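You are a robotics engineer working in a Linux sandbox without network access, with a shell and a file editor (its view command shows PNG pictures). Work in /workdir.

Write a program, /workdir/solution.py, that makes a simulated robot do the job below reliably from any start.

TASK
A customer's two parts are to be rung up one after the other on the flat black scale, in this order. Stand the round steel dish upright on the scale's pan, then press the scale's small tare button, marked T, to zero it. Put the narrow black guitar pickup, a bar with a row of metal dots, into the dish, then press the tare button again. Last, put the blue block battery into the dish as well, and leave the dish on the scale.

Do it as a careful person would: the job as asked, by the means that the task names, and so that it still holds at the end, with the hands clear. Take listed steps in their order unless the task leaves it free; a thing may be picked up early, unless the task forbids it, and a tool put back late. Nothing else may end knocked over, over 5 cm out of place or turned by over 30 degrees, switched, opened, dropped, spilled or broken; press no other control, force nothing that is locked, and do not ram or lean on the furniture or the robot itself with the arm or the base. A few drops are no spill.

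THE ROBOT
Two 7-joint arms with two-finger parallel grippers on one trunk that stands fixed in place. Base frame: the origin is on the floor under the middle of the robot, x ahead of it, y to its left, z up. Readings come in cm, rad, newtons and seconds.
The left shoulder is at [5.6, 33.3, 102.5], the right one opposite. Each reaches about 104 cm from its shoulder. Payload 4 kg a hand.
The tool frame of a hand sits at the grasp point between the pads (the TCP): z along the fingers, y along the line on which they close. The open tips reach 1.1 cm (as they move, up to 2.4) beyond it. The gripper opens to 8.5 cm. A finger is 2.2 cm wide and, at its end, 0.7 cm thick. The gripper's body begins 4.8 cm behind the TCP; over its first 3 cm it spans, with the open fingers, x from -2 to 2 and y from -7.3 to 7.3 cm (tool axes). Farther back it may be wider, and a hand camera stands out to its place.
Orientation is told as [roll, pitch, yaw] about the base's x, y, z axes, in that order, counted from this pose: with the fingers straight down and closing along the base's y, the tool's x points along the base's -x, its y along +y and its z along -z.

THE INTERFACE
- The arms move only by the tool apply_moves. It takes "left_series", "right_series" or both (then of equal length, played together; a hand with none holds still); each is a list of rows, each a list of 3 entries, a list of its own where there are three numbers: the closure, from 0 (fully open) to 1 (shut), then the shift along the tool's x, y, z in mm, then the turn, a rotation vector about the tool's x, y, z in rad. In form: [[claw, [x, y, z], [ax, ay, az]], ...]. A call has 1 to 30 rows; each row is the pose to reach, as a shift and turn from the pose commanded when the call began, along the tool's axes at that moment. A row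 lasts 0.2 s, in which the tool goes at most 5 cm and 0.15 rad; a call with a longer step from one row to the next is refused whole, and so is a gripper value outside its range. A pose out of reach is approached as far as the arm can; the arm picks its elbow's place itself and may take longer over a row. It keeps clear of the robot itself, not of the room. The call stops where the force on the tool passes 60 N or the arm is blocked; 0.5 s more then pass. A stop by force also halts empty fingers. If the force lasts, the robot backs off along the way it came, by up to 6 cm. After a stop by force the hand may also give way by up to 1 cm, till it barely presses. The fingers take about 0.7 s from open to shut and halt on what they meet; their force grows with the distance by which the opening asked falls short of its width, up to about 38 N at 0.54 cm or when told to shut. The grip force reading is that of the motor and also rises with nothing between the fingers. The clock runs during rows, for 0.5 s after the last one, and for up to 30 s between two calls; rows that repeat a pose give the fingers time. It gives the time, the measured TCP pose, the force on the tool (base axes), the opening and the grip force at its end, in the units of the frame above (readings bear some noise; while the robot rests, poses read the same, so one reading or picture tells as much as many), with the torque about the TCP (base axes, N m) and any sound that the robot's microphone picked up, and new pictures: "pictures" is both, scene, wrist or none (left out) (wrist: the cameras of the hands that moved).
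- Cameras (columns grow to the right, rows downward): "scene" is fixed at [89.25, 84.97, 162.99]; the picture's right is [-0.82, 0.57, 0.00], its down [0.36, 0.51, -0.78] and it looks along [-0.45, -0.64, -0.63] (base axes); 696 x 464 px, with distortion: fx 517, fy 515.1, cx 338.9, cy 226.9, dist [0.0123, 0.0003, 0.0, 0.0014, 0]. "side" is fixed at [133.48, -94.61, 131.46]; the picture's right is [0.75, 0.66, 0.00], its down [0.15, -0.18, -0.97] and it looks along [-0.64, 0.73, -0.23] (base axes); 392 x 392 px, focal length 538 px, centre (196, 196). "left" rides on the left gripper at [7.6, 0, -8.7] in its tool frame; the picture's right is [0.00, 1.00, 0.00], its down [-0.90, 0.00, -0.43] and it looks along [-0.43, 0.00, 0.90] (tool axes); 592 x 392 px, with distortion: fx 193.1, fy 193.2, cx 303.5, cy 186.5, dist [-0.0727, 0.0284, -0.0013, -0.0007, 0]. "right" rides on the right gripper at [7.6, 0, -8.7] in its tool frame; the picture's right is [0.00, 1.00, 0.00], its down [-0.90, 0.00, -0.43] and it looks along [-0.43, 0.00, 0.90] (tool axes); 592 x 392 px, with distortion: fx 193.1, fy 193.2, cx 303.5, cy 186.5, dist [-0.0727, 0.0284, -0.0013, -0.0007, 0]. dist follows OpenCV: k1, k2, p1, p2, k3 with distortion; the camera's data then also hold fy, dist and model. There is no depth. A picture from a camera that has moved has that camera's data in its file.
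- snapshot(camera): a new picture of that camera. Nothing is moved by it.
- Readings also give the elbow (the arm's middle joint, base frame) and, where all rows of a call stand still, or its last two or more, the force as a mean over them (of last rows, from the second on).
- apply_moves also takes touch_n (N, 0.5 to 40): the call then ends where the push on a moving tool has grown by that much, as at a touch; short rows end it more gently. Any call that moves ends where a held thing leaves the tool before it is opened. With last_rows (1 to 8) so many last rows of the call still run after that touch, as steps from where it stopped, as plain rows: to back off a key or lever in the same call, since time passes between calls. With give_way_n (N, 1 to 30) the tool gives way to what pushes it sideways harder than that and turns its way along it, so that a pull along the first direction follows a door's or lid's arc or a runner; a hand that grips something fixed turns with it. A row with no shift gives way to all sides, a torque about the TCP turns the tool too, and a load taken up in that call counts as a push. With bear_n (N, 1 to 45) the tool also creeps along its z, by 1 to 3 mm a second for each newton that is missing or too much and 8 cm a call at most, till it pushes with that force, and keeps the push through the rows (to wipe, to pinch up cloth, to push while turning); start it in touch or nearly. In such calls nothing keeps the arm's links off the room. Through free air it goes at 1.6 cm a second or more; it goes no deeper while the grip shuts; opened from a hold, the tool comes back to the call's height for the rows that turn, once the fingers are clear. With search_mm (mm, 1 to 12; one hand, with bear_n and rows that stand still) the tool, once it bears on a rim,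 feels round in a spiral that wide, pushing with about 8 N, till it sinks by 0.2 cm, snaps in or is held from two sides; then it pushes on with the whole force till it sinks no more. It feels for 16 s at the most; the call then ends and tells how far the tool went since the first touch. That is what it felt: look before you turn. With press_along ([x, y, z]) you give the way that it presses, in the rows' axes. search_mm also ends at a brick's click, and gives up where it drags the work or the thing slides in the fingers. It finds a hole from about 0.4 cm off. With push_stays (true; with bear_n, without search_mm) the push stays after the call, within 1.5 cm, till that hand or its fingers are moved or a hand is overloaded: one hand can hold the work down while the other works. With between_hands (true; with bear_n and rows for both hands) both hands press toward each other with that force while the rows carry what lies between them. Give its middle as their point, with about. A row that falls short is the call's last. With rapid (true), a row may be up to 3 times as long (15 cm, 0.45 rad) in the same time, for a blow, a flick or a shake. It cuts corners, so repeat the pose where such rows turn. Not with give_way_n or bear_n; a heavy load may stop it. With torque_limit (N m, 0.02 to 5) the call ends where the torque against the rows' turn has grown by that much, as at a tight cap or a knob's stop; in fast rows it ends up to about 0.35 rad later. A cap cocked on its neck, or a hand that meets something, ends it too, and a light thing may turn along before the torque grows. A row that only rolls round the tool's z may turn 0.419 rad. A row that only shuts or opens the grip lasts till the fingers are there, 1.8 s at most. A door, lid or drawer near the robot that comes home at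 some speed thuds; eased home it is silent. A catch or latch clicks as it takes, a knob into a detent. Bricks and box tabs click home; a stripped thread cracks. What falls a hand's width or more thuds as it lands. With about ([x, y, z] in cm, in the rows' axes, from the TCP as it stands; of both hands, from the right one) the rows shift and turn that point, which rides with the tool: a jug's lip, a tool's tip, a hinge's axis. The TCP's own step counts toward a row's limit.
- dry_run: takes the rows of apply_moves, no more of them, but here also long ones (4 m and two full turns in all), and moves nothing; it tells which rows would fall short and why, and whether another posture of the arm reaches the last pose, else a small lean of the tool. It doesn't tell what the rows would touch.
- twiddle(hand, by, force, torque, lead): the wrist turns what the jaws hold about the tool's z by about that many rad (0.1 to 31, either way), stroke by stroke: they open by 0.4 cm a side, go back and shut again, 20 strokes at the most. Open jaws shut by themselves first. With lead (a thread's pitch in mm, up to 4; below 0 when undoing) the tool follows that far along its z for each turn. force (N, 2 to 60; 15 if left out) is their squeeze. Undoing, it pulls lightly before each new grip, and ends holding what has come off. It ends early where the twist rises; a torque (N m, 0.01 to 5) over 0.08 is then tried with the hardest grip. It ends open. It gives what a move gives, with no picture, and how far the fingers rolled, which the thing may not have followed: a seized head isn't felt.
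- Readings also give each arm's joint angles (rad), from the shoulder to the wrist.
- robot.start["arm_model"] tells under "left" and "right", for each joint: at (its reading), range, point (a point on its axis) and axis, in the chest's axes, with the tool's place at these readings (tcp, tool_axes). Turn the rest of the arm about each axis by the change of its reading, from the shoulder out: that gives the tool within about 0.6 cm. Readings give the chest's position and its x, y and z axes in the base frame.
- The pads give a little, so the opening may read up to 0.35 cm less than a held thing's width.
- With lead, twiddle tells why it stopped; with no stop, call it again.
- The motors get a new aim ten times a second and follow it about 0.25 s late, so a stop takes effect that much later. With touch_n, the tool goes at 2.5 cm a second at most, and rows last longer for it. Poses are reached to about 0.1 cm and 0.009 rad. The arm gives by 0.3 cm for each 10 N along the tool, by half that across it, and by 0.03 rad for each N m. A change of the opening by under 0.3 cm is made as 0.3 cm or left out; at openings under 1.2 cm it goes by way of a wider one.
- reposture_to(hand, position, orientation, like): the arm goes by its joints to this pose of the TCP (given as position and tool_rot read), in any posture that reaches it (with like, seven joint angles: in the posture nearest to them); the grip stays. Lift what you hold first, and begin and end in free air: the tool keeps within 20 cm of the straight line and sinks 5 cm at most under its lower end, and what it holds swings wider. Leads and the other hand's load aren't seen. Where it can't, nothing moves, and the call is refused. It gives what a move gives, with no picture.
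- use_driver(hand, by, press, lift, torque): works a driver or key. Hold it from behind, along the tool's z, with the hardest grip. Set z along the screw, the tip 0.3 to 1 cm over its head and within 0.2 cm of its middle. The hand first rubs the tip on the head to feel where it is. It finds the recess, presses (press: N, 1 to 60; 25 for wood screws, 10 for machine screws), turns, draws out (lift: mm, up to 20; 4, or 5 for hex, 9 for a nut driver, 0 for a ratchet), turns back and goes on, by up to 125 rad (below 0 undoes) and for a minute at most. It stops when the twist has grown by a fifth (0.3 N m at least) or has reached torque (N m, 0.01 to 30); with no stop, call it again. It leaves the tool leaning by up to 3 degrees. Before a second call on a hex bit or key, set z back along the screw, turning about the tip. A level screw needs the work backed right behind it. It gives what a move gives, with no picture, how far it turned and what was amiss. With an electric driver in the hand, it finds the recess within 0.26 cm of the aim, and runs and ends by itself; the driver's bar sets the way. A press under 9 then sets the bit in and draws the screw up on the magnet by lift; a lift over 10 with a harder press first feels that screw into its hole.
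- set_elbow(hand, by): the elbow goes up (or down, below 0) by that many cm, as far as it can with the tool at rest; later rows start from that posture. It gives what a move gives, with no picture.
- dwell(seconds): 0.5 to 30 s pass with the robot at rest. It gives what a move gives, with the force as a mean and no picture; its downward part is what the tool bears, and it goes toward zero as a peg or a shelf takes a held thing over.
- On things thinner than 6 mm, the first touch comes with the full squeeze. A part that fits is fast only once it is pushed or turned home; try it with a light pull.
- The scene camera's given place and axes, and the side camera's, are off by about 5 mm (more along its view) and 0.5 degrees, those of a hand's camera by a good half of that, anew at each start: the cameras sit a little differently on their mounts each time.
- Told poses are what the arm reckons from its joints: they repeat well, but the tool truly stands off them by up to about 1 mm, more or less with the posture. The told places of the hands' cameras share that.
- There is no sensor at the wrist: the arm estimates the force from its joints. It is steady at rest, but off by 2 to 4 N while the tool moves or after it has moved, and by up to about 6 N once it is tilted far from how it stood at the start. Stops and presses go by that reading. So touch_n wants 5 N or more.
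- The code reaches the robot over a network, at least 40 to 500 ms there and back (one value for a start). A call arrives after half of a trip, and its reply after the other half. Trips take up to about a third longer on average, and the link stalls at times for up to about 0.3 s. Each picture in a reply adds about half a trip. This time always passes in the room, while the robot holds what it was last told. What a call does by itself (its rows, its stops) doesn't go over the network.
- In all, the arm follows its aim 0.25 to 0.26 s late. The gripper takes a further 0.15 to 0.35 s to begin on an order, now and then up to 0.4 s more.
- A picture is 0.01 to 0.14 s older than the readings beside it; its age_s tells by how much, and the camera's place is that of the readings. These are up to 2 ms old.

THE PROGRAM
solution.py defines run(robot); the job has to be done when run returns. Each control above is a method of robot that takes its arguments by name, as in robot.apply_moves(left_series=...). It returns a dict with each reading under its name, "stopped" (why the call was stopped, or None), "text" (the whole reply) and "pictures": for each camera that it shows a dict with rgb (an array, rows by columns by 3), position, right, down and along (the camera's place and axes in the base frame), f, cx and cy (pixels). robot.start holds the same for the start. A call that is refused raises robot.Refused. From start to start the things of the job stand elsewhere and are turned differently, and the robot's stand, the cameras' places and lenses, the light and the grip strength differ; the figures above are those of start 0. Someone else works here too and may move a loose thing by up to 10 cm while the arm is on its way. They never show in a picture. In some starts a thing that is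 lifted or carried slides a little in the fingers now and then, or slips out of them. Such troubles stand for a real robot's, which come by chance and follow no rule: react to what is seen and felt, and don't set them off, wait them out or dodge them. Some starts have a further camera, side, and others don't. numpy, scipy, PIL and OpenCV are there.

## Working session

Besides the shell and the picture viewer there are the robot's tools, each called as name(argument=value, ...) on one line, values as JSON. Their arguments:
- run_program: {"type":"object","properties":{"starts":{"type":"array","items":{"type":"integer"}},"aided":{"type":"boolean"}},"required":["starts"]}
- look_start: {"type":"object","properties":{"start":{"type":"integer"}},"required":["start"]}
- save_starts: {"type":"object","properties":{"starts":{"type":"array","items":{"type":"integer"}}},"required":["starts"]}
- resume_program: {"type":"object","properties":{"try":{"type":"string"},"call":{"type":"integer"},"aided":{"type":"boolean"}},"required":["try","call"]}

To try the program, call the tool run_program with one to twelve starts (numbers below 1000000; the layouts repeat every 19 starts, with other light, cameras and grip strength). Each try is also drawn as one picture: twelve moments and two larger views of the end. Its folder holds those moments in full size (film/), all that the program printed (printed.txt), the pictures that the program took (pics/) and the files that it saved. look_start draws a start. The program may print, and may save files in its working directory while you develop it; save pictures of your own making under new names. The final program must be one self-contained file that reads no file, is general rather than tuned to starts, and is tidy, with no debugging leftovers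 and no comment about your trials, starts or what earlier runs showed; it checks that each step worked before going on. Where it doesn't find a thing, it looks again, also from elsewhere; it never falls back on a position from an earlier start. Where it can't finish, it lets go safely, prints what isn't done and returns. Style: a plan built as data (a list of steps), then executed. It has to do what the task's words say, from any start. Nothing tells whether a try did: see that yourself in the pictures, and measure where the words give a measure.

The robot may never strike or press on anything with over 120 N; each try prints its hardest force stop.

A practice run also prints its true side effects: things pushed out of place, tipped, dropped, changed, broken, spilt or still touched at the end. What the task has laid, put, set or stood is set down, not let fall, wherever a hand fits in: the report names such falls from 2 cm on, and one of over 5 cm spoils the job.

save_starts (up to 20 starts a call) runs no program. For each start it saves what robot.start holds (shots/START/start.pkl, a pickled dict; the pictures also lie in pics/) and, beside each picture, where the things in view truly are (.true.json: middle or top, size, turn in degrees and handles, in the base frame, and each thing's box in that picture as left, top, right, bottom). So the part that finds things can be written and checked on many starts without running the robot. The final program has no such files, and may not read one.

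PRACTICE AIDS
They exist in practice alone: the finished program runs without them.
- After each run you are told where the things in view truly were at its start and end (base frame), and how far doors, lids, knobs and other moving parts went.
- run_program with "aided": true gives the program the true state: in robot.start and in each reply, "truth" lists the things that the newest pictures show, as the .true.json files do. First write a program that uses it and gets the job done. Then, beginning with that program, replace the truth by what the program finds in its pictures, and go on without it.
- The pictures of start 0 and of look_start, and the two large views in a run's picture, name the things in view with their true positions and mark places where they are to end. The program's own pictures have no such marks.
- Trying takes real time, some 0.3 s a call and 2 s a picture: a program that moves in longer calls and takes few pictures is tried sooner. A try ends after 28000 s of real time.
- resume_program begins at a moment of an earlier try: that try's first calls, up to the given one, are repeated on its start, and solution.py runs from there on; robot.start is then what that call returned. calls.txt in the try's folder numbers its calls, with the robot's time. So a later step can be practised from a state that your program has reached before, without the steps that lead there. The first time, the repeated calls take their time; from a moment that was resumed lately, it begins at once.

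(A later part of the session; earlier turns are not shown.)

```bash
cd /workdir; wc -l dev/main.py; sed -n 1,520p dev/main.py
```

```text
1053 dev/main.py
"""Rings up a guitar pickup and a block battery, one after the other, in a steel dish on a scale.

Lengths are in cm and angles in rad, in the robot's base frame. A tool pose is [x, y, z, heading, tilt, lean].
With tilt and lean at zero the fingers point straight down; heading is the direction of the tool's x (the hand
camera's side), tilt swings the fingers toward it and lean swings them sideways.
"""
import contextlib
import itertools
from dataclasses import dataclass

import cv2
import numpy as np
from scipy.spatial.transform import Rotation

# Each step: what it is called, the method of Job that does and checks it, and that method's arguments.
PLAN = [
    ('look over the bench', 'survey', {}),
    ("stand the dish on the scale's pan", 'stand_dish', {'tolerance': 1.2}),
    ('tare the scale with the empty dish', 'tare', {}),
    ('put the pickup into the dish', 'put_in_dish', {'name': 'pickup', 'aside': 2.1}),
    ('tare the scale with the pickup in the dish', 'tare', {}),
    ('put the battery into the dish', 'put_in_dish', {'name': 'battery', 'aside': -2.6}),
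    ('check that the dish stands on the scale with both parts', 'check_result', {}),
]
ATTEMPTS = 8    # at taking a thing to its place
ROUNDS = 3      # of a whole step, each from home

# The things. Places on the scale are counted from its middle: toward the pan's end, and to the left.
BENCH_HEIGHT, BENCH_DEPTH = 90.0, 42.0
SCALE_SIZE = (22.0, 17.0, 1.8)
PAN = (1.8, 0.0)
DISPLAY, DISPLAY_SIZE = (-8.6, 0.0), (2.5, 6.1)
TARE_BUTTON, BUTTON_HEIGHT, BUTTON_TRAVEL = (-8.6, -5.5), 0.3, 0.2
DISH_RIM, DISH_HEIGHT = 7.4, 4.2
DISH_FLOOR, DISH_FLOOR_HEIGHT = 6.4, 1.35
DISH_WALL_FLARE = 0.35
RESTING_SIZES = {'pickup': [(8.2, 2.0, 1.6)], 'battery': [(2.6, 1.8, 4.6), (4.6, 2.6, 1.8), (4.6, 1.8, 2.6)]}

# The robot.
SHOULDER = np.array([5.6, 33.3, 102.5])
WRIST_TO_TCP, WRIST_REACH, WRIST_TURN = 31.0, 71.8, 1.85
FULL_OPENING, FINGER_WIDTH = 8.5, 2.2
OVEREXPOSED = 248       # a colour value above this is cut off
CAMERA_DOWN = 0.445     # the tilt at which a hand camera looks straight down
SAFE_HEIGHT = 13.0      # of the TCP over the bench: the fingers pass over everything
HOME = np.array([51.0, 33.0, 117.0, 0.0, CAMERA_DOWN, 0.0])
HOME_JOINTS = [0.0, 0.0, 0.0, 1.55, 0.0, 1.13, 0.0]     # elbow up, shoulder and wrist untwisted
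# Shifts of HOME (for the left hand; mirrored for the right) from which the bench is searched.
LOOKOUTS = [(0, 0, 0), (14, 0, 0), (4, -18, -4), (-4, 12, -4)]


class Failure(Exception):
    """A step can't be finished."""


# ---------------------------------------------------------------------------------------------------- geometry

def unit(angle):
    return np.array([np.cos(angle), np.sin(angle)])


def turned(own, angle):
    """Offsets given along and across a direction, in the base's x and y."""
    return np.asarray(own) @ np.array([unit(angle), unit(angle + np.pi / 2)])


def wrapped(angle):
    return (angle + np.pi) % (2 * np.pi) - np.pi


def distance(a, b):
    return float(np.linalg.norm(a - b))


def tool_axes(heading, tilt, lean):
    return Rotation.from_euler('ZXY', [heading, np.pi + lean, tilt]).as_matrix()


def raised(pose, by):
    return pose + [0, 0, by, 0, 0, 0]


def drawn_back(pose, by):
    return pose - np.r_[by * tool_axes(*pose[3:])[:, 2], 0, 0, 0]


def finger_tip(opening):
    """How far the finger tips stand beyond the TCP."""
    return float(np.interp(opening, [2.2, 3.5, 5.0, 7.0, FULL_OPENING], [2.4, 2.3, 2.1, 1.65, 1.1]))


def hand_pieces(opening):
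    """The gripper as convex pieces, each given by its corners in the tool frame."""
    def piece(half_width, outline):
        return np.array([[x, y, z] for x in (-half_width, half_width) for y, z in outline])

    gap, tip = opening / 2, finger_tip(opening)
    pad = piece(FINGER_WIDTH / 2, [(gap, tip), (gap + 0.75, tip), (gap, tip - 3.7), (gap + 0.9, tip - 3.7)])
    links = piece(1.4, [(gap + 0.2, tip - 3.7), (gap + 1.5, tip - 3.7), (gap + 3.1, tip - 4.6), (0.8, -6.5), (7.3, -6.5)])
    palm = piece(2.6, [(-4, -5.5), (4, -5.5), (-4, -8.5), (4, -8.5)])
    return [pad, links, pad * [1, -1, 1], links * [1, -1, 1], palm]


def hand_points(pose, opening):
    """Points spread over the gripper at a pose: its pieces' corners and the places halfway between them."""
    points = np.concatenate([(piece[:, None] + piece).reshape(-1, 3) / 2 for piece in hand_pieces(opening)])
    return pose[:3] + points @ tool_axes(*pose[3:]).T


def clearance(points, obstacles):
    """How far points stay beside or above all obstacles (below 0 where they don't)."""
    return min((np.maximum(thing.outside(points[:, :2]), points[:, 2] - thing.top).min() for thing in obstacles),
               default=np.inf)


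@dataclass
class Box:
    """A block that stands on a level surface at height z, with its length along yaw."""
    xy: np.ndarray
    yaw: float
    z: float
    size: tuple

    @property
    def top(self):
        return self.z + self.size[2]

    def at(self, own):
        return self.xy + turned(own, self.yaw)

    def outside(self, xy):
        """How far places lie outside the footprint (below 0 inside it)."""
        over = np.abs(turned(xy - self.xy, -self.yaw)) - np.array(self.size[:2]) / 2
        return np.linalg.norm(np.maximum(over, 0), axis=-1) + np.minimum(over.max(axis=-1), 0)

    def corners(self):
        foot = self.at(np.array([[1, 1], [1, -1], [-1, -1], [-1, 1]]) * self.size[:2] / 2)
        return np.array([[*xy, z] for xy in foot for z in (self.z, self.top)])


@dataclass
class Dish:
    """The dish with the middle of its base at xy, z. It has a slope where it leans on the scale's edge."""
    xy: np.ndarray
    z: float
    slope: np.ndarray

    @property
    def top(self):
        return self.z + DISH_HEIGHT

    def outside(self, xy):
        return np.linalg.norm(xy - self.xy, axis=-1) - DISH_RIM

    def circle(self, radius, height):
        flat = radius * unit(np.radians(np.arange(0, 360, 5))).T
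        tipped = Rotation.from_rotvec([self.slope[1], -self.slope[0], 0])
        return np.r_[self.xy, self.z] + tipped.apply(np.c_[flat, np.full(len(flat), height)])

    def corners(self):
        return np.r_[self.circle(DISH_RIM, DISH_HEIGHT), self.circle(DISH_FLOOR, 0)]


def resting_dish(xy, scale):
    """How the dish must rest at xy: on the scale, on the bench, or leaning between the two."""
    gap = scale.outside(xy)
    if gap <= 0 or gap >= DISH_FLOOR:
        return Dish(xy, scale.top if gap <= 0 else scale.z, np.zeros(2))
    downhill = (scale.outside(xy + 0.01 * np.eye(2)) - gap) / 0.01
    rise = scale.size[2] / (DISH_FLOOR + gap)
    return Dish(xy, scale.z + rise * DISH_FLOOR, -rise * downhill)


def display_of(scale):
    return Box(scale.at(DISPLAY), scale.yaw, scale.top, (*DISPLAY_SIZE, 0))


@dataclass
class Grasp:
    """How the hand stands to a thing: the thing's middle along and across the heading, and its depth under the TCP."""
    offset: tuple
    depth: float
    tilt: float
    lean: float
    opening: float

    def pose(self, xy, z, heading):
        return np.r_[xy - turned(self.offset, heading), z + self.depth, heading, self.tilt, self.lean]


@dataclass
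class Load:
    """A thing in the hand: its name, how it is held, and the place and heading at which it was taken."""
    name: str
    grasp: Grasp
    xy: np.ndarray
    z: float
    heading: float


def shut_depth(tilt):
    """How far the lowest edge of the shut fingers lies under the TCP."""
    return finger_tip(0) * np.cos(tilt) + FINGER_WIDTH / 2 * np.sin(tilt)


# ------------------------------------------------------------------------------------------------------ vision

def ramp(value, low, high):
    """0 at low, 1 at high and straight in between."""
    return np.clip((value - low) / (high - low), 0, 1)


def warmth(rgb):
    return np.log((rgb[..., 0] + 12.0) / (rgb[..., 2] + 12.0))


def mean_over(layer, cells):
    return float(layer[cells].sum()) / max(cells.sum(), 1)


def climb(score, start, steps):
    """Pattern search for the nearest peak of a score; gives the place and the score there."""
    best, moves = np.array(start, float), np.r_[np.diag(steps), -np.diag(steps)]
    peak = score(best)
    for fraction in (1, 1 / 2, 1 / 4, 1 / 8):
        for _ in range(12):
            scores = [score(best + fraction * move) for move in moves]
            if max(scores) <= peak:
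                break
            best, peak = best + fraction * moves[np.argmax(scores)], max(scores)
    return best, peak


class View:
    """A hand camera's picture, with the part that the gripper leaves clear and the colour of the wood in it."""

    def __init__(self, picture, pose, opening):
        self.rgb = picture['rgb'].astype(np.float32)
        self.eye = np.array(picture['position'], float)
        self.axes = np.array([picture['right'], picture['down'], picture['along']], float)
        self.focal = np.array([picture['f'], picture.get('fy', picture['f'])])
        self.middle = np.array([picture['cx'], picture['cy']])
        self.lens = picture.get('dist', np.zeros(5))

        clear = np.ones(self.rgb.shape[:2], np.uint8)
        for piece in hand_pieces(opening):
            corners = self.project(pose[:3] + piece @ tool_axes(*pose[3:]).T)
            cv2.fillConvexPoly(clear, cv2.convexHull(corners.astype(np.int32)), 0)
        self.clear = cv2.erode(clear, np.ones((11, 11), np.uint8))

        ahead = self.rgb[:int(self.middle[1])].reshape(-1, 3)
        warm = (warmth(ahead) > 0.25) & (warmth(ahead) < 0.95)
        wood = ahead[warm] if warm.any() else ahead
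        unclipped = wood[wood[:, 0] <= max(OVEREXPOSED, np.percentile(wood[:, 0], 10))]
        self.wood_warmth = float(max(np.median(warmth(wood)), np.median(warmth(unclipped))))
        self.wood_light = float(np.median(wood.mean(axis=1)))

    def project(self, points):
        local = (points - self.eye) @ self.axes.T
        x, y = np.moveaxis(np.clip(local[..., :2] / np.maximum(local[..., 2:], 1e-3), -3, 3), -1, 0)
        k1, k2, p1, p2, k3 = self.lens
        r2 = np.minimum(x * x + y * y, 4.0)
        gain = 1 + r2 * (k1 + r2 * (k2 + r2 * k3))
        bent = [x * gain + 2 * p1 * x * y + p2 * (r2 + 2 * x * x), y * gain + p1 * (r2 + 2 * y * y) + 2 * p2 * x * y]
        return np.stack(bent, -1) * self.focal + self.middle


class Overhead:
    """A view redrawn on a level plane in square cells, its colours told against the wood's.

    light is the brightness as a share of the wood's; cool is how much less warm than wood a cell is (overexposed
    wood apart), and grey and blue (0 to 1) are two stages of that.
    """

    def __init__(self, view, centre, half, z, cell):
        self.eye, self.z, self.cell = view.eye, z, cell
        self.corner = np.asarray(centre, float) - half
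        x, y = np.meshgrid(*[np.arange(low, high, cell) for low, high in zip(self.corner, self.corner + 2 * half)])
        self.xy = np.dstack([x, y])
        pixels = view.project(np.dstack([x, y, np.full_like(x, z)])).astype(np.float32)
        self.rgb = cv2.remap(view.rgb, pixels, None, cv2.INTER_LINEAR, borderMode=cv2.BORDER_REPLICATE)
        self.seen = cv2.remap(view.clear, pixels, None, cv2.INTER_NEAREST) > 0
        self.light = self.rgb.mean(axis=2) / view.wood_light
        overexposed = self.rgb[..., 0] > OVEREXPOSED
        self.glare = overexposed & (self.rgb[..., 2] > 215)
        self.cool = np.where(overexposed & ~self.glare, 0, view.wood_warmth - warmth(self.rgb))
        self.grey = ramp(self.cool, 0.15, 0.45)
        self.blue = ramp(self.cool, 0.7, 1.0)

    def cells(self, points):
        """Where points in space appear, as column and row."""
        rays = points - self.eye
        flat = self.eye[:2] + rays[..., :2] * (self.z - self.eye[2]) / rays[..., 2:]
        return (flat - self.corner) / self.cell

    def sample(self, layer, points):
        return cv2.remap(np.float32(layer), np.float32(self.cells(points)), None, cv2.INTER_LINEAR)

    def outline(self, corners, grow=0.0):
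        """The cells that a convex body covers."""
        hull = cv2.convexHull(np.round(self.cells(corners) * 16).astype(np.int32))
        mask = cv2.fillConvexPoly(np.zeros(self.seen.shape, np.uint8), hull, 1, shift=4)
        if grow:
            cv2.polylines(mask, [hull], True, 1, max(1, round(2 * grow / self.cell)), shift=4)
        return mask > 0

    def blurred(self, layer, sigma):
        return cv2.GaussianBlur(np.float32(layer), (0, 0), sigma / self.cell)

    def morphed(self, layer, operation, diameter):
        disc = cv2.getStructuringElement(cv2.MORPH_ELLIPSE, (round(diameter / self.cell) | 1,) * 2)
        return cv2.morphologyEx(np.float32(layer), operation, disc)

    def shade(self, width):
        """The brightness of marks narrower than width as a share of their background's."""
        light = self.blurred(self.light, 0.06)
        return (light + 0.01) / (self.morphed(light, cv2.MORPH_CLOSE, width) + 0.01)

    def edges(self, sigma):
        """Two layers: the cosine and sine of twice an edge's normal direction, times how clear the edge is."""
        field = 0
        for layer in (np.log(self.light + 0.15), 0.7 * self.grey):
            along_y, along_x = np.gradient(self.blurred(layer, 0.1), self.cell)
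            field = field + (along_x + 1j * along_y) ** 2
        layers = np.array([self.blurred(field.real, sigma), self.blurred(field.imag, sigma)])
        return np.float32(layers / (np.hypot(*layers) + 0.3) * self.seen)

    def fit_box(self, evidence, box):
        """Moves a box till its outline holds as much evidence (-1 to 1) as it can; gives it and that sum."""
        def placed(place):
            return Box(place[:2], place[2], box.z, box.size)

        place, peak = climb(lambda place: evidence[self.outline(placed(place).corners())].sum(),
                            [*box.xy, box.yaw], [0.6, 0.6, 1.2 / box.size[0]])
        return placed(place), peak


def correlate(layer, pattern):
    return cv2.filter2D(np.float32(layer), -1, np.float32(pattern), borderType=cv2.BORDER_CONSTANT)


def find_bench(views, z):
    """The wooden top as a flat box that runs from its front edge to beyond the arms' reach."""
    votes = 0
    for view in views:
        above = Overhead(view, (70, 0), np.array([35, 85]), z, 0.5)
        wood = (np.abs(above.cool) < 0.2) & (above.light > 0.7)
        votes = votes + (above.seen * (wood - 0.3)).ravel()
    xy = above.xy.reshape(-1, 2)

    def sharpest_rise(yaw):
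        profile = np.bincount(np.int32(2 * xy @ unit(yaw)), votes)
        rise = np.correlate(profile, np.repeat([-1, 1], 6), 'valid')
        return rise.max(), yaw, (rise.argmax() + 6) / 2

    def end_of_wood(along, votes):
        order = np.argsort(along)
        return along[order][np.cumsum(votes[order]).argmax()]

    _, yaw, front = max(sharpest_rise(yaw) for yaw in np.radians(np.arange(-20, 20.5, 0.5)))
    ahead, aside = turned(xy, -yaw).T
    votes = votes * (ahead > front) * (ahead < front + 20)
    left, right = end_of_wood(aside, votes), -end_of_wood(-aside, votes)
    return Box(turned([front + BENCH_DEPTH / 2, (left + right) / 2], yaw), yaw, z, (BENCH_DEPTH, left - right, 0))


def find_scale(view, bench, dish, centre, half):
    """The scale within half of centre, its yaw pointing from the display to the pan; or None."""
    top, face_size = bench.z + SCALE_SIZE[2], (*SCALE_SIZE[:2], 0)

    def redrawn(centre, half, cell):
        above = Overhead(view, centre, half, top, cell)
        known = above.seen & ~above.glare
        if dish:
            known &= ~above.outline(dish.corners(), 0.5)
        return above, known, (2 * above.grey - 1) * known

    above, _, evidence = redrawn(centre, half + 14, 0.5)
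    offsets = np.dstack(np.meshgrid(*[np.arange(-16, 16.1, 0.5)] * 2))
    matches = []
    for yaw in np.radians(np.arange(0, 180, 10)):
        gap = Box(np.zeros(2), yaw, top, face_size).outside(offsets)
        match = correlate(evidence, np.where(gap < 0, 1.0, -1.5 * (gap < 2)))
        matches.append((match.max(), yaw, match.argmax()))
    _, yaw, cell = max(matches)
    xy = above.xy.reshape(-1, 2)[cell]

    above, known, evidence = redrawn(xy, 18, 0.12)
    face, _ = above.fit_box(above.blurred(evidence, 0.4), Box(xy, yaw, top, face_size))
    gap = face.outside(above.xy)
    body, around = known & (gap < -0.5), known & (gap > 0.5) & (gap < 2)
    if mean_over(above.seen, gap < 0) < 0.85 or mean_over(above.grey, body) < 0.8 or mean_over(above.grey, around) > 0.35:
        return None

    red, green, blue = np.moveaxis(above.rgb + 12, 2, 0)
    tint = np.log(green * green / (red * blue))
    glow = (tint - np.median(tint[body])) * above.light
    ways = [Box(face.xy, wrapped(face.yaw + turn), bench.z, SCALE_SIZE) for turn in (0, np.pi)]
    glows = [mean_over(glow, known & (display_of(way).outside(above.xy) < 0)) for way in ways]
    if max(glows) < 0.02:
        return None
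    scale = ways[np.argmax(glows)]
    display, _ = above.fit_box(above.blurred(2 * ramp(glow, 0, max(glows)) - 1, 0.15) * known, display_of(scale))
    if distance(display.xy, scale.at(DISPLAY)) < 1:
        scale.xy = display.xy - turned(DISPLAY, scale.yaw)
    return scale


def text_length(view, scale):
    """How long the text on the scale's display is."""
    display = display_of(scale)
    above = Overhead(view, display.xy, 5, scale.top, 0.05)
    across = np.arange(-2.7, 2.71, 0.05)
    xy = display.at(np.dstack(np.meshgrid(np.arange(-0.8, 0.81, 0.05), across)))
    ink = above.sample(1 - above.shade(0.8), np.dstack([xy, np.full(xy.shape[:2], scale.top)]))
    profile = np.sort(ink, axis=1)[:, -6:].mean(axis=1)
    return float(np.ptp(across[profile >= 0.28 * profile.max()]))


def shows_zero(view, scale):
    """Whether the display's text is as short as "0 g"."""
    return text_length(view, scale) < 3.4


def fit_dish(view, scale, xy):
    """The dish nearest to xy, how well the edges of its rim and floor show (0 to 1), and the share in view."""
    above = Overhead(view, xy, 13, scale.top + DISH_HEIGHT, 0.12)
    edges = above.edges(0.15)

    def circles(xy):
        dish = resting_dish(xy, scale)
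        return np.array([dish.circle(DISH_RIM, DISH_HEIGHT), dish.circle(DISH_FLOOR, DISH_FLOOR_HEIGHT)])

    def score(xy):
        points = circles(xy)
        cells = above.cells(points)
        tangents = (np.roll(cells, 1, axis=1) - np.roll(cells, -1, axis=1)) @ [1, 1j]
        normals = -unit(2 * np.angle(tangents))
        return sum(above.sample(layer, points) * part for layer, part in zip(edges, normals)).mean()

    xy, peak = climb(score, xy, [0.5, 0.5])
    shown = float(above.sample(above.seen, circles(xy)).mean())
    return resting_dish(xy, scale), peak / max(shown, 0.5), shown


def find_dish(view, bench, scale, centre, half):
    """The dish within half of centre, or None."""
    above = Overhead(view, centre, half + 9, bench.z + DISH_HEIGHT + 0.9, 0.25)
    offsets = np.arange(-8.5, 8.6, 0.25)
    spokes = offsets + 1j * offsets[:, None]
    ring = (np.abs(np.abs(spokes) - DISH_RIM) < 0.35) * unit(2 * np.angle(spokes))
    match = sum(correlate(layer, part) for layer, part in zip(above.edges(0.25), ring))
    match[bench.outside(above.xy) > 0] = -np.inf
    fits = []
    for _ in range(3):
        xy = above.xy.reshape(-1, 2)[match.argmax()]
        match[np.linalg.norm(above.xy - xy, axis=2) < 2.5] = -np.inf
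        fits.append(fit_dish(view, scale, xy))
    dish, quality, _ = max(fits, key=lambda fit: fit[1] * fit[2])
    return dish if quality > 0.45 else None


def part_likeness(above, name, bench, scale, dish):
    """How much each cell looks like the pickup or the battery (0 to 1), and the cells where that can be told."""
    taken = above.outline(scale.corners(), 0.3) | above.outline(dish.corners(), 0.3)
    known = above.seen & (above.outline(bench.corners()) | taken)
    by_blue = above.morphed(above.morphed(above.blue, cv2.MORPH_OPEN, 0.3), cv2.MORPH_DILATE, 2.0)
    if name == 'battery':
        like = np.maximum(above.blue, above.grey * by_blue * ~taken)
        return above.morphed(like, cv2.MORPH_CLOSE, 1.5), known
    bowl = (above.outline(dish.circle(DISH_FLOOR - 0.3, DISH_FLOOR_HEIGHT))
            & above.outline(dish.circle(DISH_RIM - 0.5, DISH_HEIGHT)))
    on_steel = ramp(above.shade(3.5), 0.8, 0.55)
    on_wood = ramp(above.cool, 0.05, 0.25) * ramp(above.light, 0.95, 0.7)
    like = np.where(bowl, on_steel, on_wood) * (1 - by_blue)
    return above.morphed(like, cv2.MORPH_CLOSE, 0.9), known & (bowl | ~taken)


def support_height(xy, scale, dish):
    """The height of what a small thing at xy lies on."""
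    if dish.outside(xy) < -0.5:
        return dish.z + DISH_FLOOR_HEIGHT
    return scale.top if scale.outside(xy) < 0 else scale.z


def fit_part(view, name, bench, scale, dish, xy, z, sizes):
    """The part near xy in whichever of the sizes suits its outline best, and how well that does (0 to 1)."""
    above = Overhead(view, xy, 8, z + 1.5, 0.08)
    like, known = part_likeness(above, name, bench, scale, dish)
    evidence = above.blurred((2 * like - 1) * known, 0.12)
    fits = []
    for size in sizes:
        guesses = [Box(xy, yaw, z, size) for yaw in np.radians(np.arange(0, 180, 10))]
        guesses.sort(key=lambda box: -evidence[above.outline(box.corners())].sum())
        fits += [above.fit_box(evidence, box) for box in guesses[:3]]
    part, _ = max(fits, key=lambda fit: fit[1])
    body = above.outline(part.corners())
    around = above.outline(part.corners(), 1.2) & ~body & known
    overlap = like[body & known].sum() / ((body & known).sum() + like[around].sum() + 1)
    return part, overlap * min(mean_over(known, body) / 0.7, 1)


def find_part(view, name, bench, scale, dish, centre, half):
    """The pickup or the battery within half of centre, or None."""
    above = Overhead(view, centre, half + 5, bench.z + 1.5, 0.2)
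    like, known = part_likeness(above, name, bench, scale, dish)
    count, _, stats, middles = cv2.connectedComponentsWithStats(np.uint8((like > 0.5) & known))
    fits = [(None, 0.45)]
    for blob, z in itertools.product(range(1, count), (scale.z, scale.top, dish.z + DISH_FLOOR_HEIGHT)):
        xy = above.corner + middles[blob] * above.cell
        xy += (view.eye[:2] - xy) * (z - scale.z) / (view.eye[2] - above.z)
        if 2 < stats[blob, cv2.CC_STAT_AREA] * above.cell ** 2 < 60 and support_height(xy, scale, dish) == z:
            fits.append(fit_part(view, name, bench, scale, dish, xy, z, RESTING_SIZES[name]))
    return max(fits, key=lambda fit: fit[1])[0]


# -------------------------------------------------------------------------------------------------------- arms

class Arm:
    """One arm with its gripper and its hand camera."""
```

```bash
cd /workdir; sed -n 520,1060p dev/main.py
```

```text
    """One arm with its gripper and its hand camera."""

    def __init__(self, robot, side):
        self.robot, self.side, self.reply = robot, side, robot.start
        self.sign = 1 if side == 'left' else -1
        self.shoulder = SHOULDER * [1, self.sign, 1]
        self.home = HOME * [1, self.sign, 1, 1, 1, 1]
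        model = robot.start['arm_model'][side]
        self.roll_sign = np.sign(np.dot(model['axis'][6], model['tool_axes'][2]))
        self.claw = 0.0

    def reading(self, name):
        return self.reply[f'{self.side}_{name}']

    @property
    def opening(self):
        return self.reading('grip_width')

    @property
    def holding(self):
        return self.claw == 1 and self.opening > 0.1

    @property
    def twisted(self):
        """Whether the elbow has wandered so far to the side that the shoulder's joints may run out."""
        return abs(self.reading('joint angles')[2]) > 0.9

    @property
    def pose(self):
        """The measured pose, its heading counted on as the last joint has turned."""
        position = np.array(self.reading('position'))
        rotation = Rotation.from_euler('xyz', self.reading('tool_rot')) * Rotation.from_euler('z', np.pi)
        heading, lean, tilt = rotation.as_euler('ZXY')
        by_joint = self.bearing(position[:2]) - self.roll_sign * self.reading('joint angles')[6]
        return np.r_[position, by_joint + wrapped(heading - by_joint), -tilt, lean]

    def bearing(self, xy):
        return float(np.arctan2(xy[1] - self.shoulder[1], xy[0] - self.shoulder[0]))

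    def heading_for(self, xy, direction):
        """A direction as a heading that the wrist can take at xy, or None."""
        turn = wrapped(direction - self.bearing(xy))
        return self.bearing(xy) + turn if abs(turn) < WRIST_TURN else None

    def overreach(self, pose, slack=0.0):
        """By how much a pose is too far out, as a level vector."""
        wrist = drawn_back(pose, WRIST_TO_TCP)[:3] - self.shoulder
        radius = np.sqrt(max((WRIST_REACH + slack) ** 2 - wrist[2] ** 2, 0))
        return wrist[:2] * max(1 - radius / np.linalg.norm(wrist[:2]), 0)

    def reaches(self, pose):
        return not self.overreach(pose).any()

    def apply(self, rows, **options):
        self.reply = {**self.reply, 'heard': None, **self.robot.apply_moves(**{f'{self.side}_series': rows}, **options)}
        return self.reply['stopped']

    def grip(self, opening):
        claw = float(np.clip(1 - opening / FULL_OPENING, 0, 1))
        if claw != self.claw:
            self.claw = claw
            self.apply([[claw, [0, 0, 0], [0, 0, 0]]])

    def move(self, *goals, step=3.5, **options):
        """Goes through poses in straight lines, keeping within reach; tells whether it came through."""
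        poses = [self.pose]
        for goal in goals:
            change = goal - poses[-1]
            count = int(np.ceil(max(np.linalg.norm(change[:3]) / step, np.abs(change[3:]).sum() / 0.13, 1)))
            poses += list(np.linspace(poses[-1], goal, count + 1)[1:])
        poses = [pose - np.r_[self.overreach(pose, 1.0), 0, 0, 0, 0] for pose in poses[1:]]
        for first in range(0, len(poses), 22):
            now = self.pose
            axes = tool_axes(*now[3:])
            stretch = poses[first:first + 22]
            rows = [[self.claw, (10 * (pose[:3] - now[:3]) @ axes).tolist(),
                     Rotation.from_matrix(axes.T @ tool_axes(*pose[3:])).as_rotvec().tolist()] for pose in stretch]
            if self.apply(rows, **options) or distance(self.pose[:3], stretch[-1][:3]) > 1.2:
                return False
        return True

    def travel(self, goal, safe_z):
        """Goes to a pose by way of a safe height, where alone it shifts and turns."""
        ends = [raised(pose, max(safe_z - pose[2], 0)) for pose in (self.pose, goal)]
        if not self.move(*ends, goal):
            raise Failure(f'the {self.side} arm was held up on its way')

    def go_home(self, safe_z):
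        if not self.move(raised(self.pose, max(safe_z - self.pose[2], 0)), self.home) or self.twisted:
            self.untwist()

    def untwist(self):
        """Goes home by its joints, to the posture that leaves them the most room."""
        orientation = Rotation.from_matrix(tool_axes(*self.home[3:]) * [-1, 1, -1]).as_euler('xyz')
        self.reply = self.robot.reposture_to(hand=self.side, position=self.home[:3].tolist(),
                                             orientation=orientation.tolist(), like=HOME_JOINTS)

    def feel_to(self, goal, expected, step, force):
        """Creeps to a goal till it touches; tells how far short it ended. An unexpected touch is tried again."""
        short = np.inf
        for _ in range(3):
            was_holding = self.holding
            arrived = self.move(goal, step=step, touch_n=force)
            before, short = short, distance(self.pose[:3], goal[:3])
            if arrived or short < expected or abs(short - before) < 0.3 or was_holding != self.holding:
                break
            self.move(self.pose + np.r_[(self.pose - goal)[:3] * 0.5 / short, 0, 0, 0])
        return short

    def view(self):
        picture = self.robot.snapshot(camera=self.side)['pictures'][self.side]
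        return View(picture, self.pose, self.opening)


# --------------------------------------------------------------------------------------------------------- job

class Job:
    """The steps of the plan, and what is known of the bench and of the things on it."""

    def __init__(self, robot):
        self.refused = robot.Refused
        self.arms = [Arm(robot, 'left'), Arm(robot, 'right')]
        self.bench = None
        self.things = dict.fromkeys(['scale', 'dish', *RESTING_SIZES])
        self.busy = None    # the arm that is away from home
        self.load = None

    @property
    def scale(self):
        return self.things['scale']

    @property
    def dish(self):
        return self.things['dish']

    @property
    def safe_z(self):
        return (self.bench.z if self.bench else BENCH_HEIGHT) + SAFE_HEIGHT

    def others(self, name):
        return [thing for other, thing in self.things.items() if thing and other != name]

    def in_dish(self, part):
        return self.dish.outside(part.xy) < -1

    # Looking

    def take(self, arm):
        """Makes this the arm that works over the bench; the other waits at home."""
        if self.busy and (self.busy is not arm or arm.twisted):
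            self.busy.go_home(self.safe_z)
        self.busy = arm
        return arm

    def arm_for(self, xy):
        """The arm on the side of xy; near the middle the one at work goes on."""
        if self.busy and xy[1] * self.busy.sign > -8:
            return self.busy
        return self.arms[0] if xy[1] > 0 else self.arms[1]

    def find(self, view, name, centre, half):
        if name == 'scale':
            return find_scale(view, self.bench, self.dish, centre, half)
        if name == 'dish':
            return self.scale and find_dish(view, self.bench, self.scale, centre, half)
        return self.scale and self.dish and find_part(view, name, self.bench, self.scale, self.dish, centre, half)

    def observe(self, view, names, centre, half):
        """Notes where the named things are, as far as a view shows them around centre; tells which it shows."""
        seen = set()
        for name in names:
            thing = self.find(view, name, centre, half)
            if thing:
                self.things[name] = thing
                seen.add(name)
        return seen

    def look_down_on(self, arm, xy, big):
        """A view from over xy, from a little higher for a big thing; and the things that it shows."""
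        short, height = (9.5, 3.0) if big else (6.0, 0.0)
        bearing = arm.bearing(xy)
        self.take(arm).travel(np.r_[xy - short * unit(bearing), self.safe_z + height, bearing, CAMERA_DOWN, 0], self.safe_z)
        arm.grip(FULL_OPENING)
        view = arm.view()
        near = [name for name, thing in self.things.items() if thing and thing.outside(xy) < 12]
        if 'dish' in near:
            near.insert(0, 'dish')      # it may hide part of the scale, which in turn tells how high it stands
        return view, self.observe(view, near, xy, 18)

    def search(self, name):
        """Looks over the bench from one lookout after another; yields each time that the thing shows."""
        last = self.things[name]
        arms = self.arms if last is None or last.xy[1] > 0 else self.arms[::-1]
        for shift, arm in itertools.product(LOOKOUTS, arms):
            self.take(arm).travel(arm.home + np.r_[np.multiply(shift, [1, arm.sign, 1]), 0, 0, 0], self.safe_z)
            arm.grip(FULL_OPENING)
            if self.observe(arm.view(), [name], self.bench.xy, np.array(self.bench.size[:2]) / 2):
                yield

    def locate(self, name, arm=None):
        """Finds a thing afresh and views it from above; gives the arm that did, and the view."""
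        for _ in itertools.chain([None] if self.things[name] else [], self.search(name)):
            for _ in range(3):
                xy = self.things[name].xy
                looker = arm or self.arm_for(xy)
                view, seen = self.look_down_on(looker, xy, big=name in ('scale', 'dish'))
                if name not in seen:
                    break
                if distance(self.things[name].xy, xy) < 3:
                    return looker, view
        raise Failure(f'the {name} is nowhere to be seen')

    def still_there(self, arm, name):
        """Checks in the hand camera that a thing is where it was seen, and notes its place more closely."""
        thing = self.things[name]
        if name == 'dish':
            now, quality, _ = fit_dish(arm.view(), self.scale, thing.xy)
        else:
            now, quality = fit_part(arm.view(), name, self.bench, self.scale, self.dish, thing.xy, thing.z, [thing.size])
        if quality < 0.4 or distance(now.xy, thing.xy) > 1.6:
            return False
        thing.xy = now.xy
        return True

    # Choosing how to take and where to put

    def dish_grasp(self, arm):
        """A grasp of the dish's wall on the robot's side, and its heading."""
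        grasp = Grasp((0, -arm.sign * (DISH_RIM - 0.2)), DISH_HEIGHT - 0.1, 0, -arm.sign * DISH_WALL_FLARE, 3.5)
        options = []
        for turn in (0, 0.2, -0.3, -0.6, -0.9):
            heading = arm.bearing(self.dish.xy) + arm.sign * (np.pi / 2 + turn)
            pose = grasp.pose(self.dish.xy, self.dish.z, heading)
            if arm.reaches(pose):
                room = clearance(hand_points(pose, grasp.opening), self.others('dish'))
                options.append((abs(turn) + 3 * max(0.8 - room, 0), heading))
        if not options:
            raise Failure('the dish is out of reach')
        return grasp, min(options)[1]

    def part_grasps(self, arm, name):
        """Yields each way to take a part from above: a cost, the grasp, its heading and the part's size in it."""
        part = self.things[name]
        length, width, height = part.size
        slacks = (0.25,) if height < 4 else (1.0, 2.0, 2.9)     # of the finger tips over the ground
        shifts = (0, -1.5, 1.5, -2.6, 2.6) if length > 6 else (0, -0.6, 0.6)
        for quarter, skew, shift, slack in itertools.product(range(4), (0, -0.25, 0.25, -0.5, 0.5), shifts, slacks):
            along, across = (width, length) if quarter % 2 else (length, width)
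            heading = arm.heading_for(part.xy, part.yaw + quarter * np.pi / 2 + skew)
            if heading is None or across > 5:
                continue
            span = (across + (FINGER_WIDTH + 2 * abs(shift)) * np.sin(abs(skew))) / np.cos(skew)
            for tilt in np.arange(0, 0.8, 0.05):
                grasps = [Grasp((shift + 1.1 * np.sin(tilt), 0), shut_depth(tilt) + slack, tilt, 0, span + spare)
                          for spare in (3.0, 1.7)]
                over_dish = grasps[0].pose(self.dish.xy, self.dish.top + 2, arm.bearing(self.dish.xy))
                if arm.reaches(raised(grasps[0].pose(part.xy, part.z, heading), 3)) and arm.reaches(over_dish):
                    cost = (tilt + 1.5 * abs(skew) + 1.6 * abs(shift) / length + 0.3 * (quarter % 2) + 0.3 * slack
                            + 0.1 * abs(heading - arm.bearing(self.dish.xy)))
                    for grasp, narrowness in zip(grasps, (0, 0.4)):
                        yield cost + narrowness, grasp, heading, (along, across, height)
                    break

    def part_grasp(self, arm, name, failed):
        """The plainest grasp that leaves the fingers room and is unlike the poses that failed; its heading and size."""
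        part, options = self.things[name], []
        obstacles = [thing for thing in self.others(name) if thing.top > part.z + 0.1]
        for cost, grasp, heading, size in self.part_grasps(arm, name):
            pose = grasp.pose(part.xy, part.z, heading)
            room = clearance(hand_points(pose, grasp.opening), obstacles)
            repeats = sum(distance(pose[:3], other[:3]) < 1 and abs(heading - other[3]) < 0.2 for other in failed)
            options.append((cost + 2 * max(1.2 - room, 0) + 5 * max(0.4 - room, 0) + repeats, grasp, heading, size, room))
        if not options:
            raise Failure(f'the {name} is out of reach')
        return min(options, key=lambda option: option[0])[1:]

    def spot_in_dish(self, arm, name, grasp, size, aside):
        """Where and at what heading a held part goes down with room to the wall and to what lies there already."""
        dish, bearing = self.dish, arm.bearing(self.dish.xy)
        floor = dish.z + DISH_FLOOR_HEIGHT
        wish = dish.xy + turned([0, aside], bearing)
        spots = wish + np.array(list(itertools.product(np.arange(-7, 7.1, 0.5), repeat=2)))
        inside = [self.things[other] for other in RESTING_SIZES
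                  if other != name and self.things[other] and self.in_dish(self.things[other])]
        options = []
        for turn in (0, -0.4, 0.4, -0.8, 0.8, -1.2, 1.2, -1.6, 1.6):
            heading = bearing + turn
            hand = hand_points(grasp.pose(np.zeros(2), floor, heading), size[1] + 1.2)
            body = Box(np.zeros(2), heading, floor, size).corners()
            points = np.r_[hand[hand[:, 2] < dish.top], (body[:, None] + body).reshape(-1, 3) / 2]
            xy = spots[:, None] + points[:, :2]
            room = (DISH_FLOOR - DISH_RIM - dish.outside(xy)).min(axis=1)
            for part in inside:
                room = np.minimum(room, np.maximum(part.outside(xy), points[:, 2] - part.top).min(axis=1))
            costs = 3 * np.maximum(1.0 - room, 0) + 0.2 * np.linalg.norm(spots - wish, axis=1) + 0.3 * abs(turn)
            spot = spots[costs.argmin()]
            beyond = np.linalg.norm(arm.overreach(grasp.pose(spot, dish.top, heading)))
            options.append((costs.min() + 5 * beyond, spot, heading))
        return min(options, key=lambda option: option[0])[1:]

    # Handling

    def pick(self, arm, name, grasp, heading, widths):
        """Takes hold of a thing, checking on the way in that it hasn't been moved; tells whether it holds."""
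        thing = self.things[name]
        away = drawn_back if name == 'dish' else raised
        arm.grip(grasp.opening)
        arm.travel(away(grasp.pose(thing.xy, thing.z, heading), 5.2), self.safe_z)
        if not self.still_there(arm, name):
            return False
        pose = grasp.pose(thing.xy, thing.z, heading)
        arm.move(away(pose, 4.8))
        leeway = 1.2 if name == 'dish' else 0.7
        if arm.feel_to(pose, leeway, step=0.5, force=8) < leeway and self.still_there(arm, name):
            arm.grip(0)
            self.load = Load(name, grasp, thing.xy, thing.z, heading)
            if arm.holding and widths[0] < arm.opening < widths[1]:
                return True
            arm.grip(grasp.opening)
        arm.move(away(arm.pose, 5))
        return False

    def load_place(self, arm):
        """Where the load is, going by the hand."""
        pose = arm.pose
        return pose[:2] + turned(self.load.grasp.offset, pose[3])

    def carry(self, arm, xy, heading):
        """Carries the load to over xy, only as high as what is under its way needs; tells whether it got there."""
        name, grasp = self.load.name, self.load.grasp
        radius, lowest, margin = (DISH_RIM + 2.5, 0.0, 3.0) if name == 'dish' else (6.5, 1.5, 2.0)
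        start, end = np.r_[self.load_place(arm), arm.pose[3]], np.r_[xy, heading]
        path = np.linspace(start, end, 2 + int(max(distance(start[:2], xy) / 2.0, abs(heading - start[2]) / 0.12)))
        tops = [max([self.bench.z + lowest] + [thing.top for thing in self.others(name) if thing.outside(at) < radius])
                for at in path[:, :2]]
        runs = np.linalg.norm(path[:, None, :2] - path[:, :2], axis=2)
        heights = (np.array(tops) - runs).max(axis=1) + margin
        arrived = arm.move(*[grasp.pose(place[:2], z, place[2]) for place, z in zip(path, heights)], step=2.5)
        self.things[name].xy = self.load_place(arm)
        if arm.holding and not arrived:
            raise Failure(f'the {name} was held up on its way')
        return arm.holding

    def lower(self, arm, z):
        """Lowers the load onto a surface at height z; tells whether it did get that low (it may have slid)."""
        pose = arm.pose
        goal = raised(pose, z + self.load.grasp.depth - 1.2 - pose[2])
        if arm.feel_to(goal, 1.7, step=0.25, force=6) < 3.7 or not arm.holding:
            return True
        arm.move(pose)
        return False

    def release(self, arm):
        if self.load.name == 'dish':
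            arm.grip(3.0)
            arm.move(drawn_back(arm.pose, 5))
        else:
            arm.grip(arm.opening + 1.2)
            arm.move(raised(arm.pose, 6))

    def let_go(self):
        """Puts a load back where it was taken, or failing that down where it is, and brings both hands home."""
        for arm in self.arms:
            if arm.holding:
                with contextlib.suppress(Failure):
                    self.carry(arm, self.load.xy, self.load.heading)
                arm.feel_to(raised(arm.pose, self.bench.z + self.load.grasp.depth - 1.2 - arm.pose[2]), 1.7, 0.25, 6)
                self.release(arm)
            arm.go_home(self.safe_z)
        self.busy = None

    # The steps

    def survey(self):
        """Brings both hands home and finds the bench and the things on it."""
        for arm in self.arms:
            arm.untwist()
        views = [arm.view() for arm in self.arms]
        self.bench = find_bench(views, BENCH_HEIGHT)
        for name in self.things:
            for view in views[::-1] if name in RESTING_SIZES else views:
                if self.observe(view, [name], self.bench.xy, np.array(self.bench.size[:2]) / 2):
                    break
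            else:
                self.locate(name)

    def off_pan(self):
        return distance(self.dish.xy, self.scale.at(PAN))

    def stand_dish(self, tolerance):
        """Sees to it that the dish stands on the pan, no farther than tolerance from its middle."""
        arm = self.arm_for(self.dish.xy)
        for _ in range(ATTEMPTS):
            self.locate('scale', arm)
            arm, _ = self.locate('dish')
            if self.off_pan() < tolerance:
                return
            grasp, heading = self.dish_grasp(arm)
            if not self.pick(arm, 'dish', grasp, heading, (0.1, 1.2)):
                continue
            for _ in range(3):
                pan = self.scale.at(PAN)
                heading = arm.bearing(pan) + arm.sign * np.pi / 2
                if not self.carry(arm, pan, heading):
                    break
                self.things['dish'] = Dish(pan, arm.pose[2] - grasp.depth, np.zeros(2))
                watcher = self.arms[arm is self.arms[0]]
                self.observe(watcher.view(), ['scale'], pan, 14)
                if distance(self.scale.at(PAN), pan) < 2 and self.lower(arm, self.scale.top):
                    self.release(arm)
                    break
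            else:
                raise Failure("the dish can't be set down on the pan")
            self.things['dish'] = resting_dish(self.dish.xy, self.scale)
        raise Failure("the dish doesn't stay on the pan")

    def press_pose(self, arm):
        """The pose at which the shut fingers just touch the tare button, turned to keep clear of the dish."""
        button, options = self.scale.at(TARE_BUTTON), []
        for turn, tilt in itertools.product(np.radians(np.arange(-180, 180, 30)), (0, 0.08, 0.16, 0.24)):
            heading = arm.heading_for(button, self.scale.yaw + turn)
            if heading is not None:
                poke = Grasp((finger_tip(0) * np.sin(tilt), 0), shut_depth(tilt), tilt, 0, 0)
                pose = poke.pose(button, self.scale.top + BUTTON_HEIGHT, heading)
                if arm.reaches(pose):
                    room = clearance(hand_points(pose, 0), self.others('scale'))
                    options.append((0.2 * abs(turn) + 5 * tilt + 2 * max(1.2 - room, 0), pose))
        if not options:
            raise Failure('the tare button is out of reach')
        return min(options, key=lambda option: option[0])[1]

    def press_button(self, arm):
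        """Presses the tare button and tells whether it clicked. Where it gave way tells the bench's exact height."""
        pose = self.press_pose(arm)
        arm.grip(0)
        arm.travel(raised(pose, 4), self.safe_z)
        arm.move(raised(pose, 1.2))
        arm.feel_to(raised(pose, -1.2), 1.7, step=0.15, force=6)
        clicked = 'click' in str(arm.reply['heard'])
        error = arm.pose[2] - (pose[2] - BUTTON_TRAVEL)
        arm.move(raised(pose, 4))
        if clicked and abs(error) < 1:
            for thing in [self.bench, *self.others(None)]:
                thing.z += error
        return clicked

    def tare(self):
        """Presses the tare button till the display shows zero."""
        button = self.scale.at(TARE_BUTTON)
        arm = self.arms[0] if button[1] > 3 else self.arms[1]
        self.locate('scale', arm)
        if self.off_pan() > 2.2:
            self.stand_dish(1.2)
        for _ in range(3):
            clicked = self.press_button(arm)
            _, view = self.locate('scale', arm)
            if shows_zero(view, self.scale):
                return
        if not clicked:
            raise Failure("the tare button doesn't take")
        print("The tare button clicked, but the display doesn't read as zero.")

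    def weighed_in(self, arm, name):
        """Whether the scale shows a new weight, with the part nowhere to be seen outside the dish."""
        _, view = self.locate('scale', arm)
        part = self.find(view, name, self.dish.xy, 18)
        return not shows_zero(view, self.scale) and (part is None or self.in_dish(part))

    def put_in_dish(self, name, aside):
        """Puts a part into the dish, if it can that far to the left of the middle."""
        failed = []
        for _ in range(ATTEMPTS):
            arm, _ = self.locate(name)
            part = self.things[name]
            if not self.in_dish(part):
                grasp, heading, size, room = self.part_grasp(arm, name, failed)
                if not self.pick(arm, name, grasp, heading, (1.0, 5.5)):
                    failed.append(grasp.pose(part.xy, part.z, heading))
                    continue
                self.deliver(arm, name, size, aside)
            if self.dish.outside(self.things[name].xy) < 4 and self.weighed_in(arm, name):
                return
        raise Failure(f"the {name} doesn't get into the dish")

    def deliver(self, arm, name, size, aside):
        """Takes the part in the hand to the dish and sets it down in it, unless it slips out on the way."""
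        for _ in range(3):
            before, floor = self.dish.xy, self.dish.z + DISH_FLOOR_HEIGHT
            spot, heading = self.spot_in_dish(arm, name, self.load.grasp, size, aside)
            self.things[name] = Box(spot, heading, floor, size)
            if not self.carry(arm, spot, heading):
                return
            self.observe(arm.view(), ['dish'], before, 12)
            if distance(self.dish.xy, before) < 1.2 and self.lower(arm, floor):
                self.release(arm)
                return
        raise Failure(f"the {name} can't be set down in the dish")

    def check_result(self):
        arm, view = self.locate('scale', self.busy)
        if self.off_pan() > 2.2:
            self.stand_dish(1.2)
            arm, view = self.locate('scale', self.busy)
        for name in RESTING_SIZES:
            part = self.find(view, name, self.dish.xy, 18)
            if part and not self.in_dish(part):
                raise Failure(f"the {name} isn't in the dish")
        if shows_zero(view, self.scale):
            raise Failure("the display doesn't show the battery's weight")


def execute(job, label, method, arguments):
    """Does one step of the plan, beginning anew from home if it fails; tells whether it is done."""
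    for _ in range(ROUNDS):
        try:
            getattr(job, method)(**arguments)
            return True
        except (Failure, job.refused) as trouble:
            print(f'Trying to {label}: {trouble}.')
            with contextlib.suppress(job.refused):
                job.let_go()
    return False


def run(robot):
    job = Job(robot)
    for index, step in enumerate(PLAN):
        if not execute(job, *step):
            for label, _, _ in PLAN[index:]:
                print(f'Not done: {label}.')
            return
    with contextlib.suppress(robot.Refused):
        job.let_go()
    print('Done: both parts are in the dish on the scale, which was tared before each.')
```

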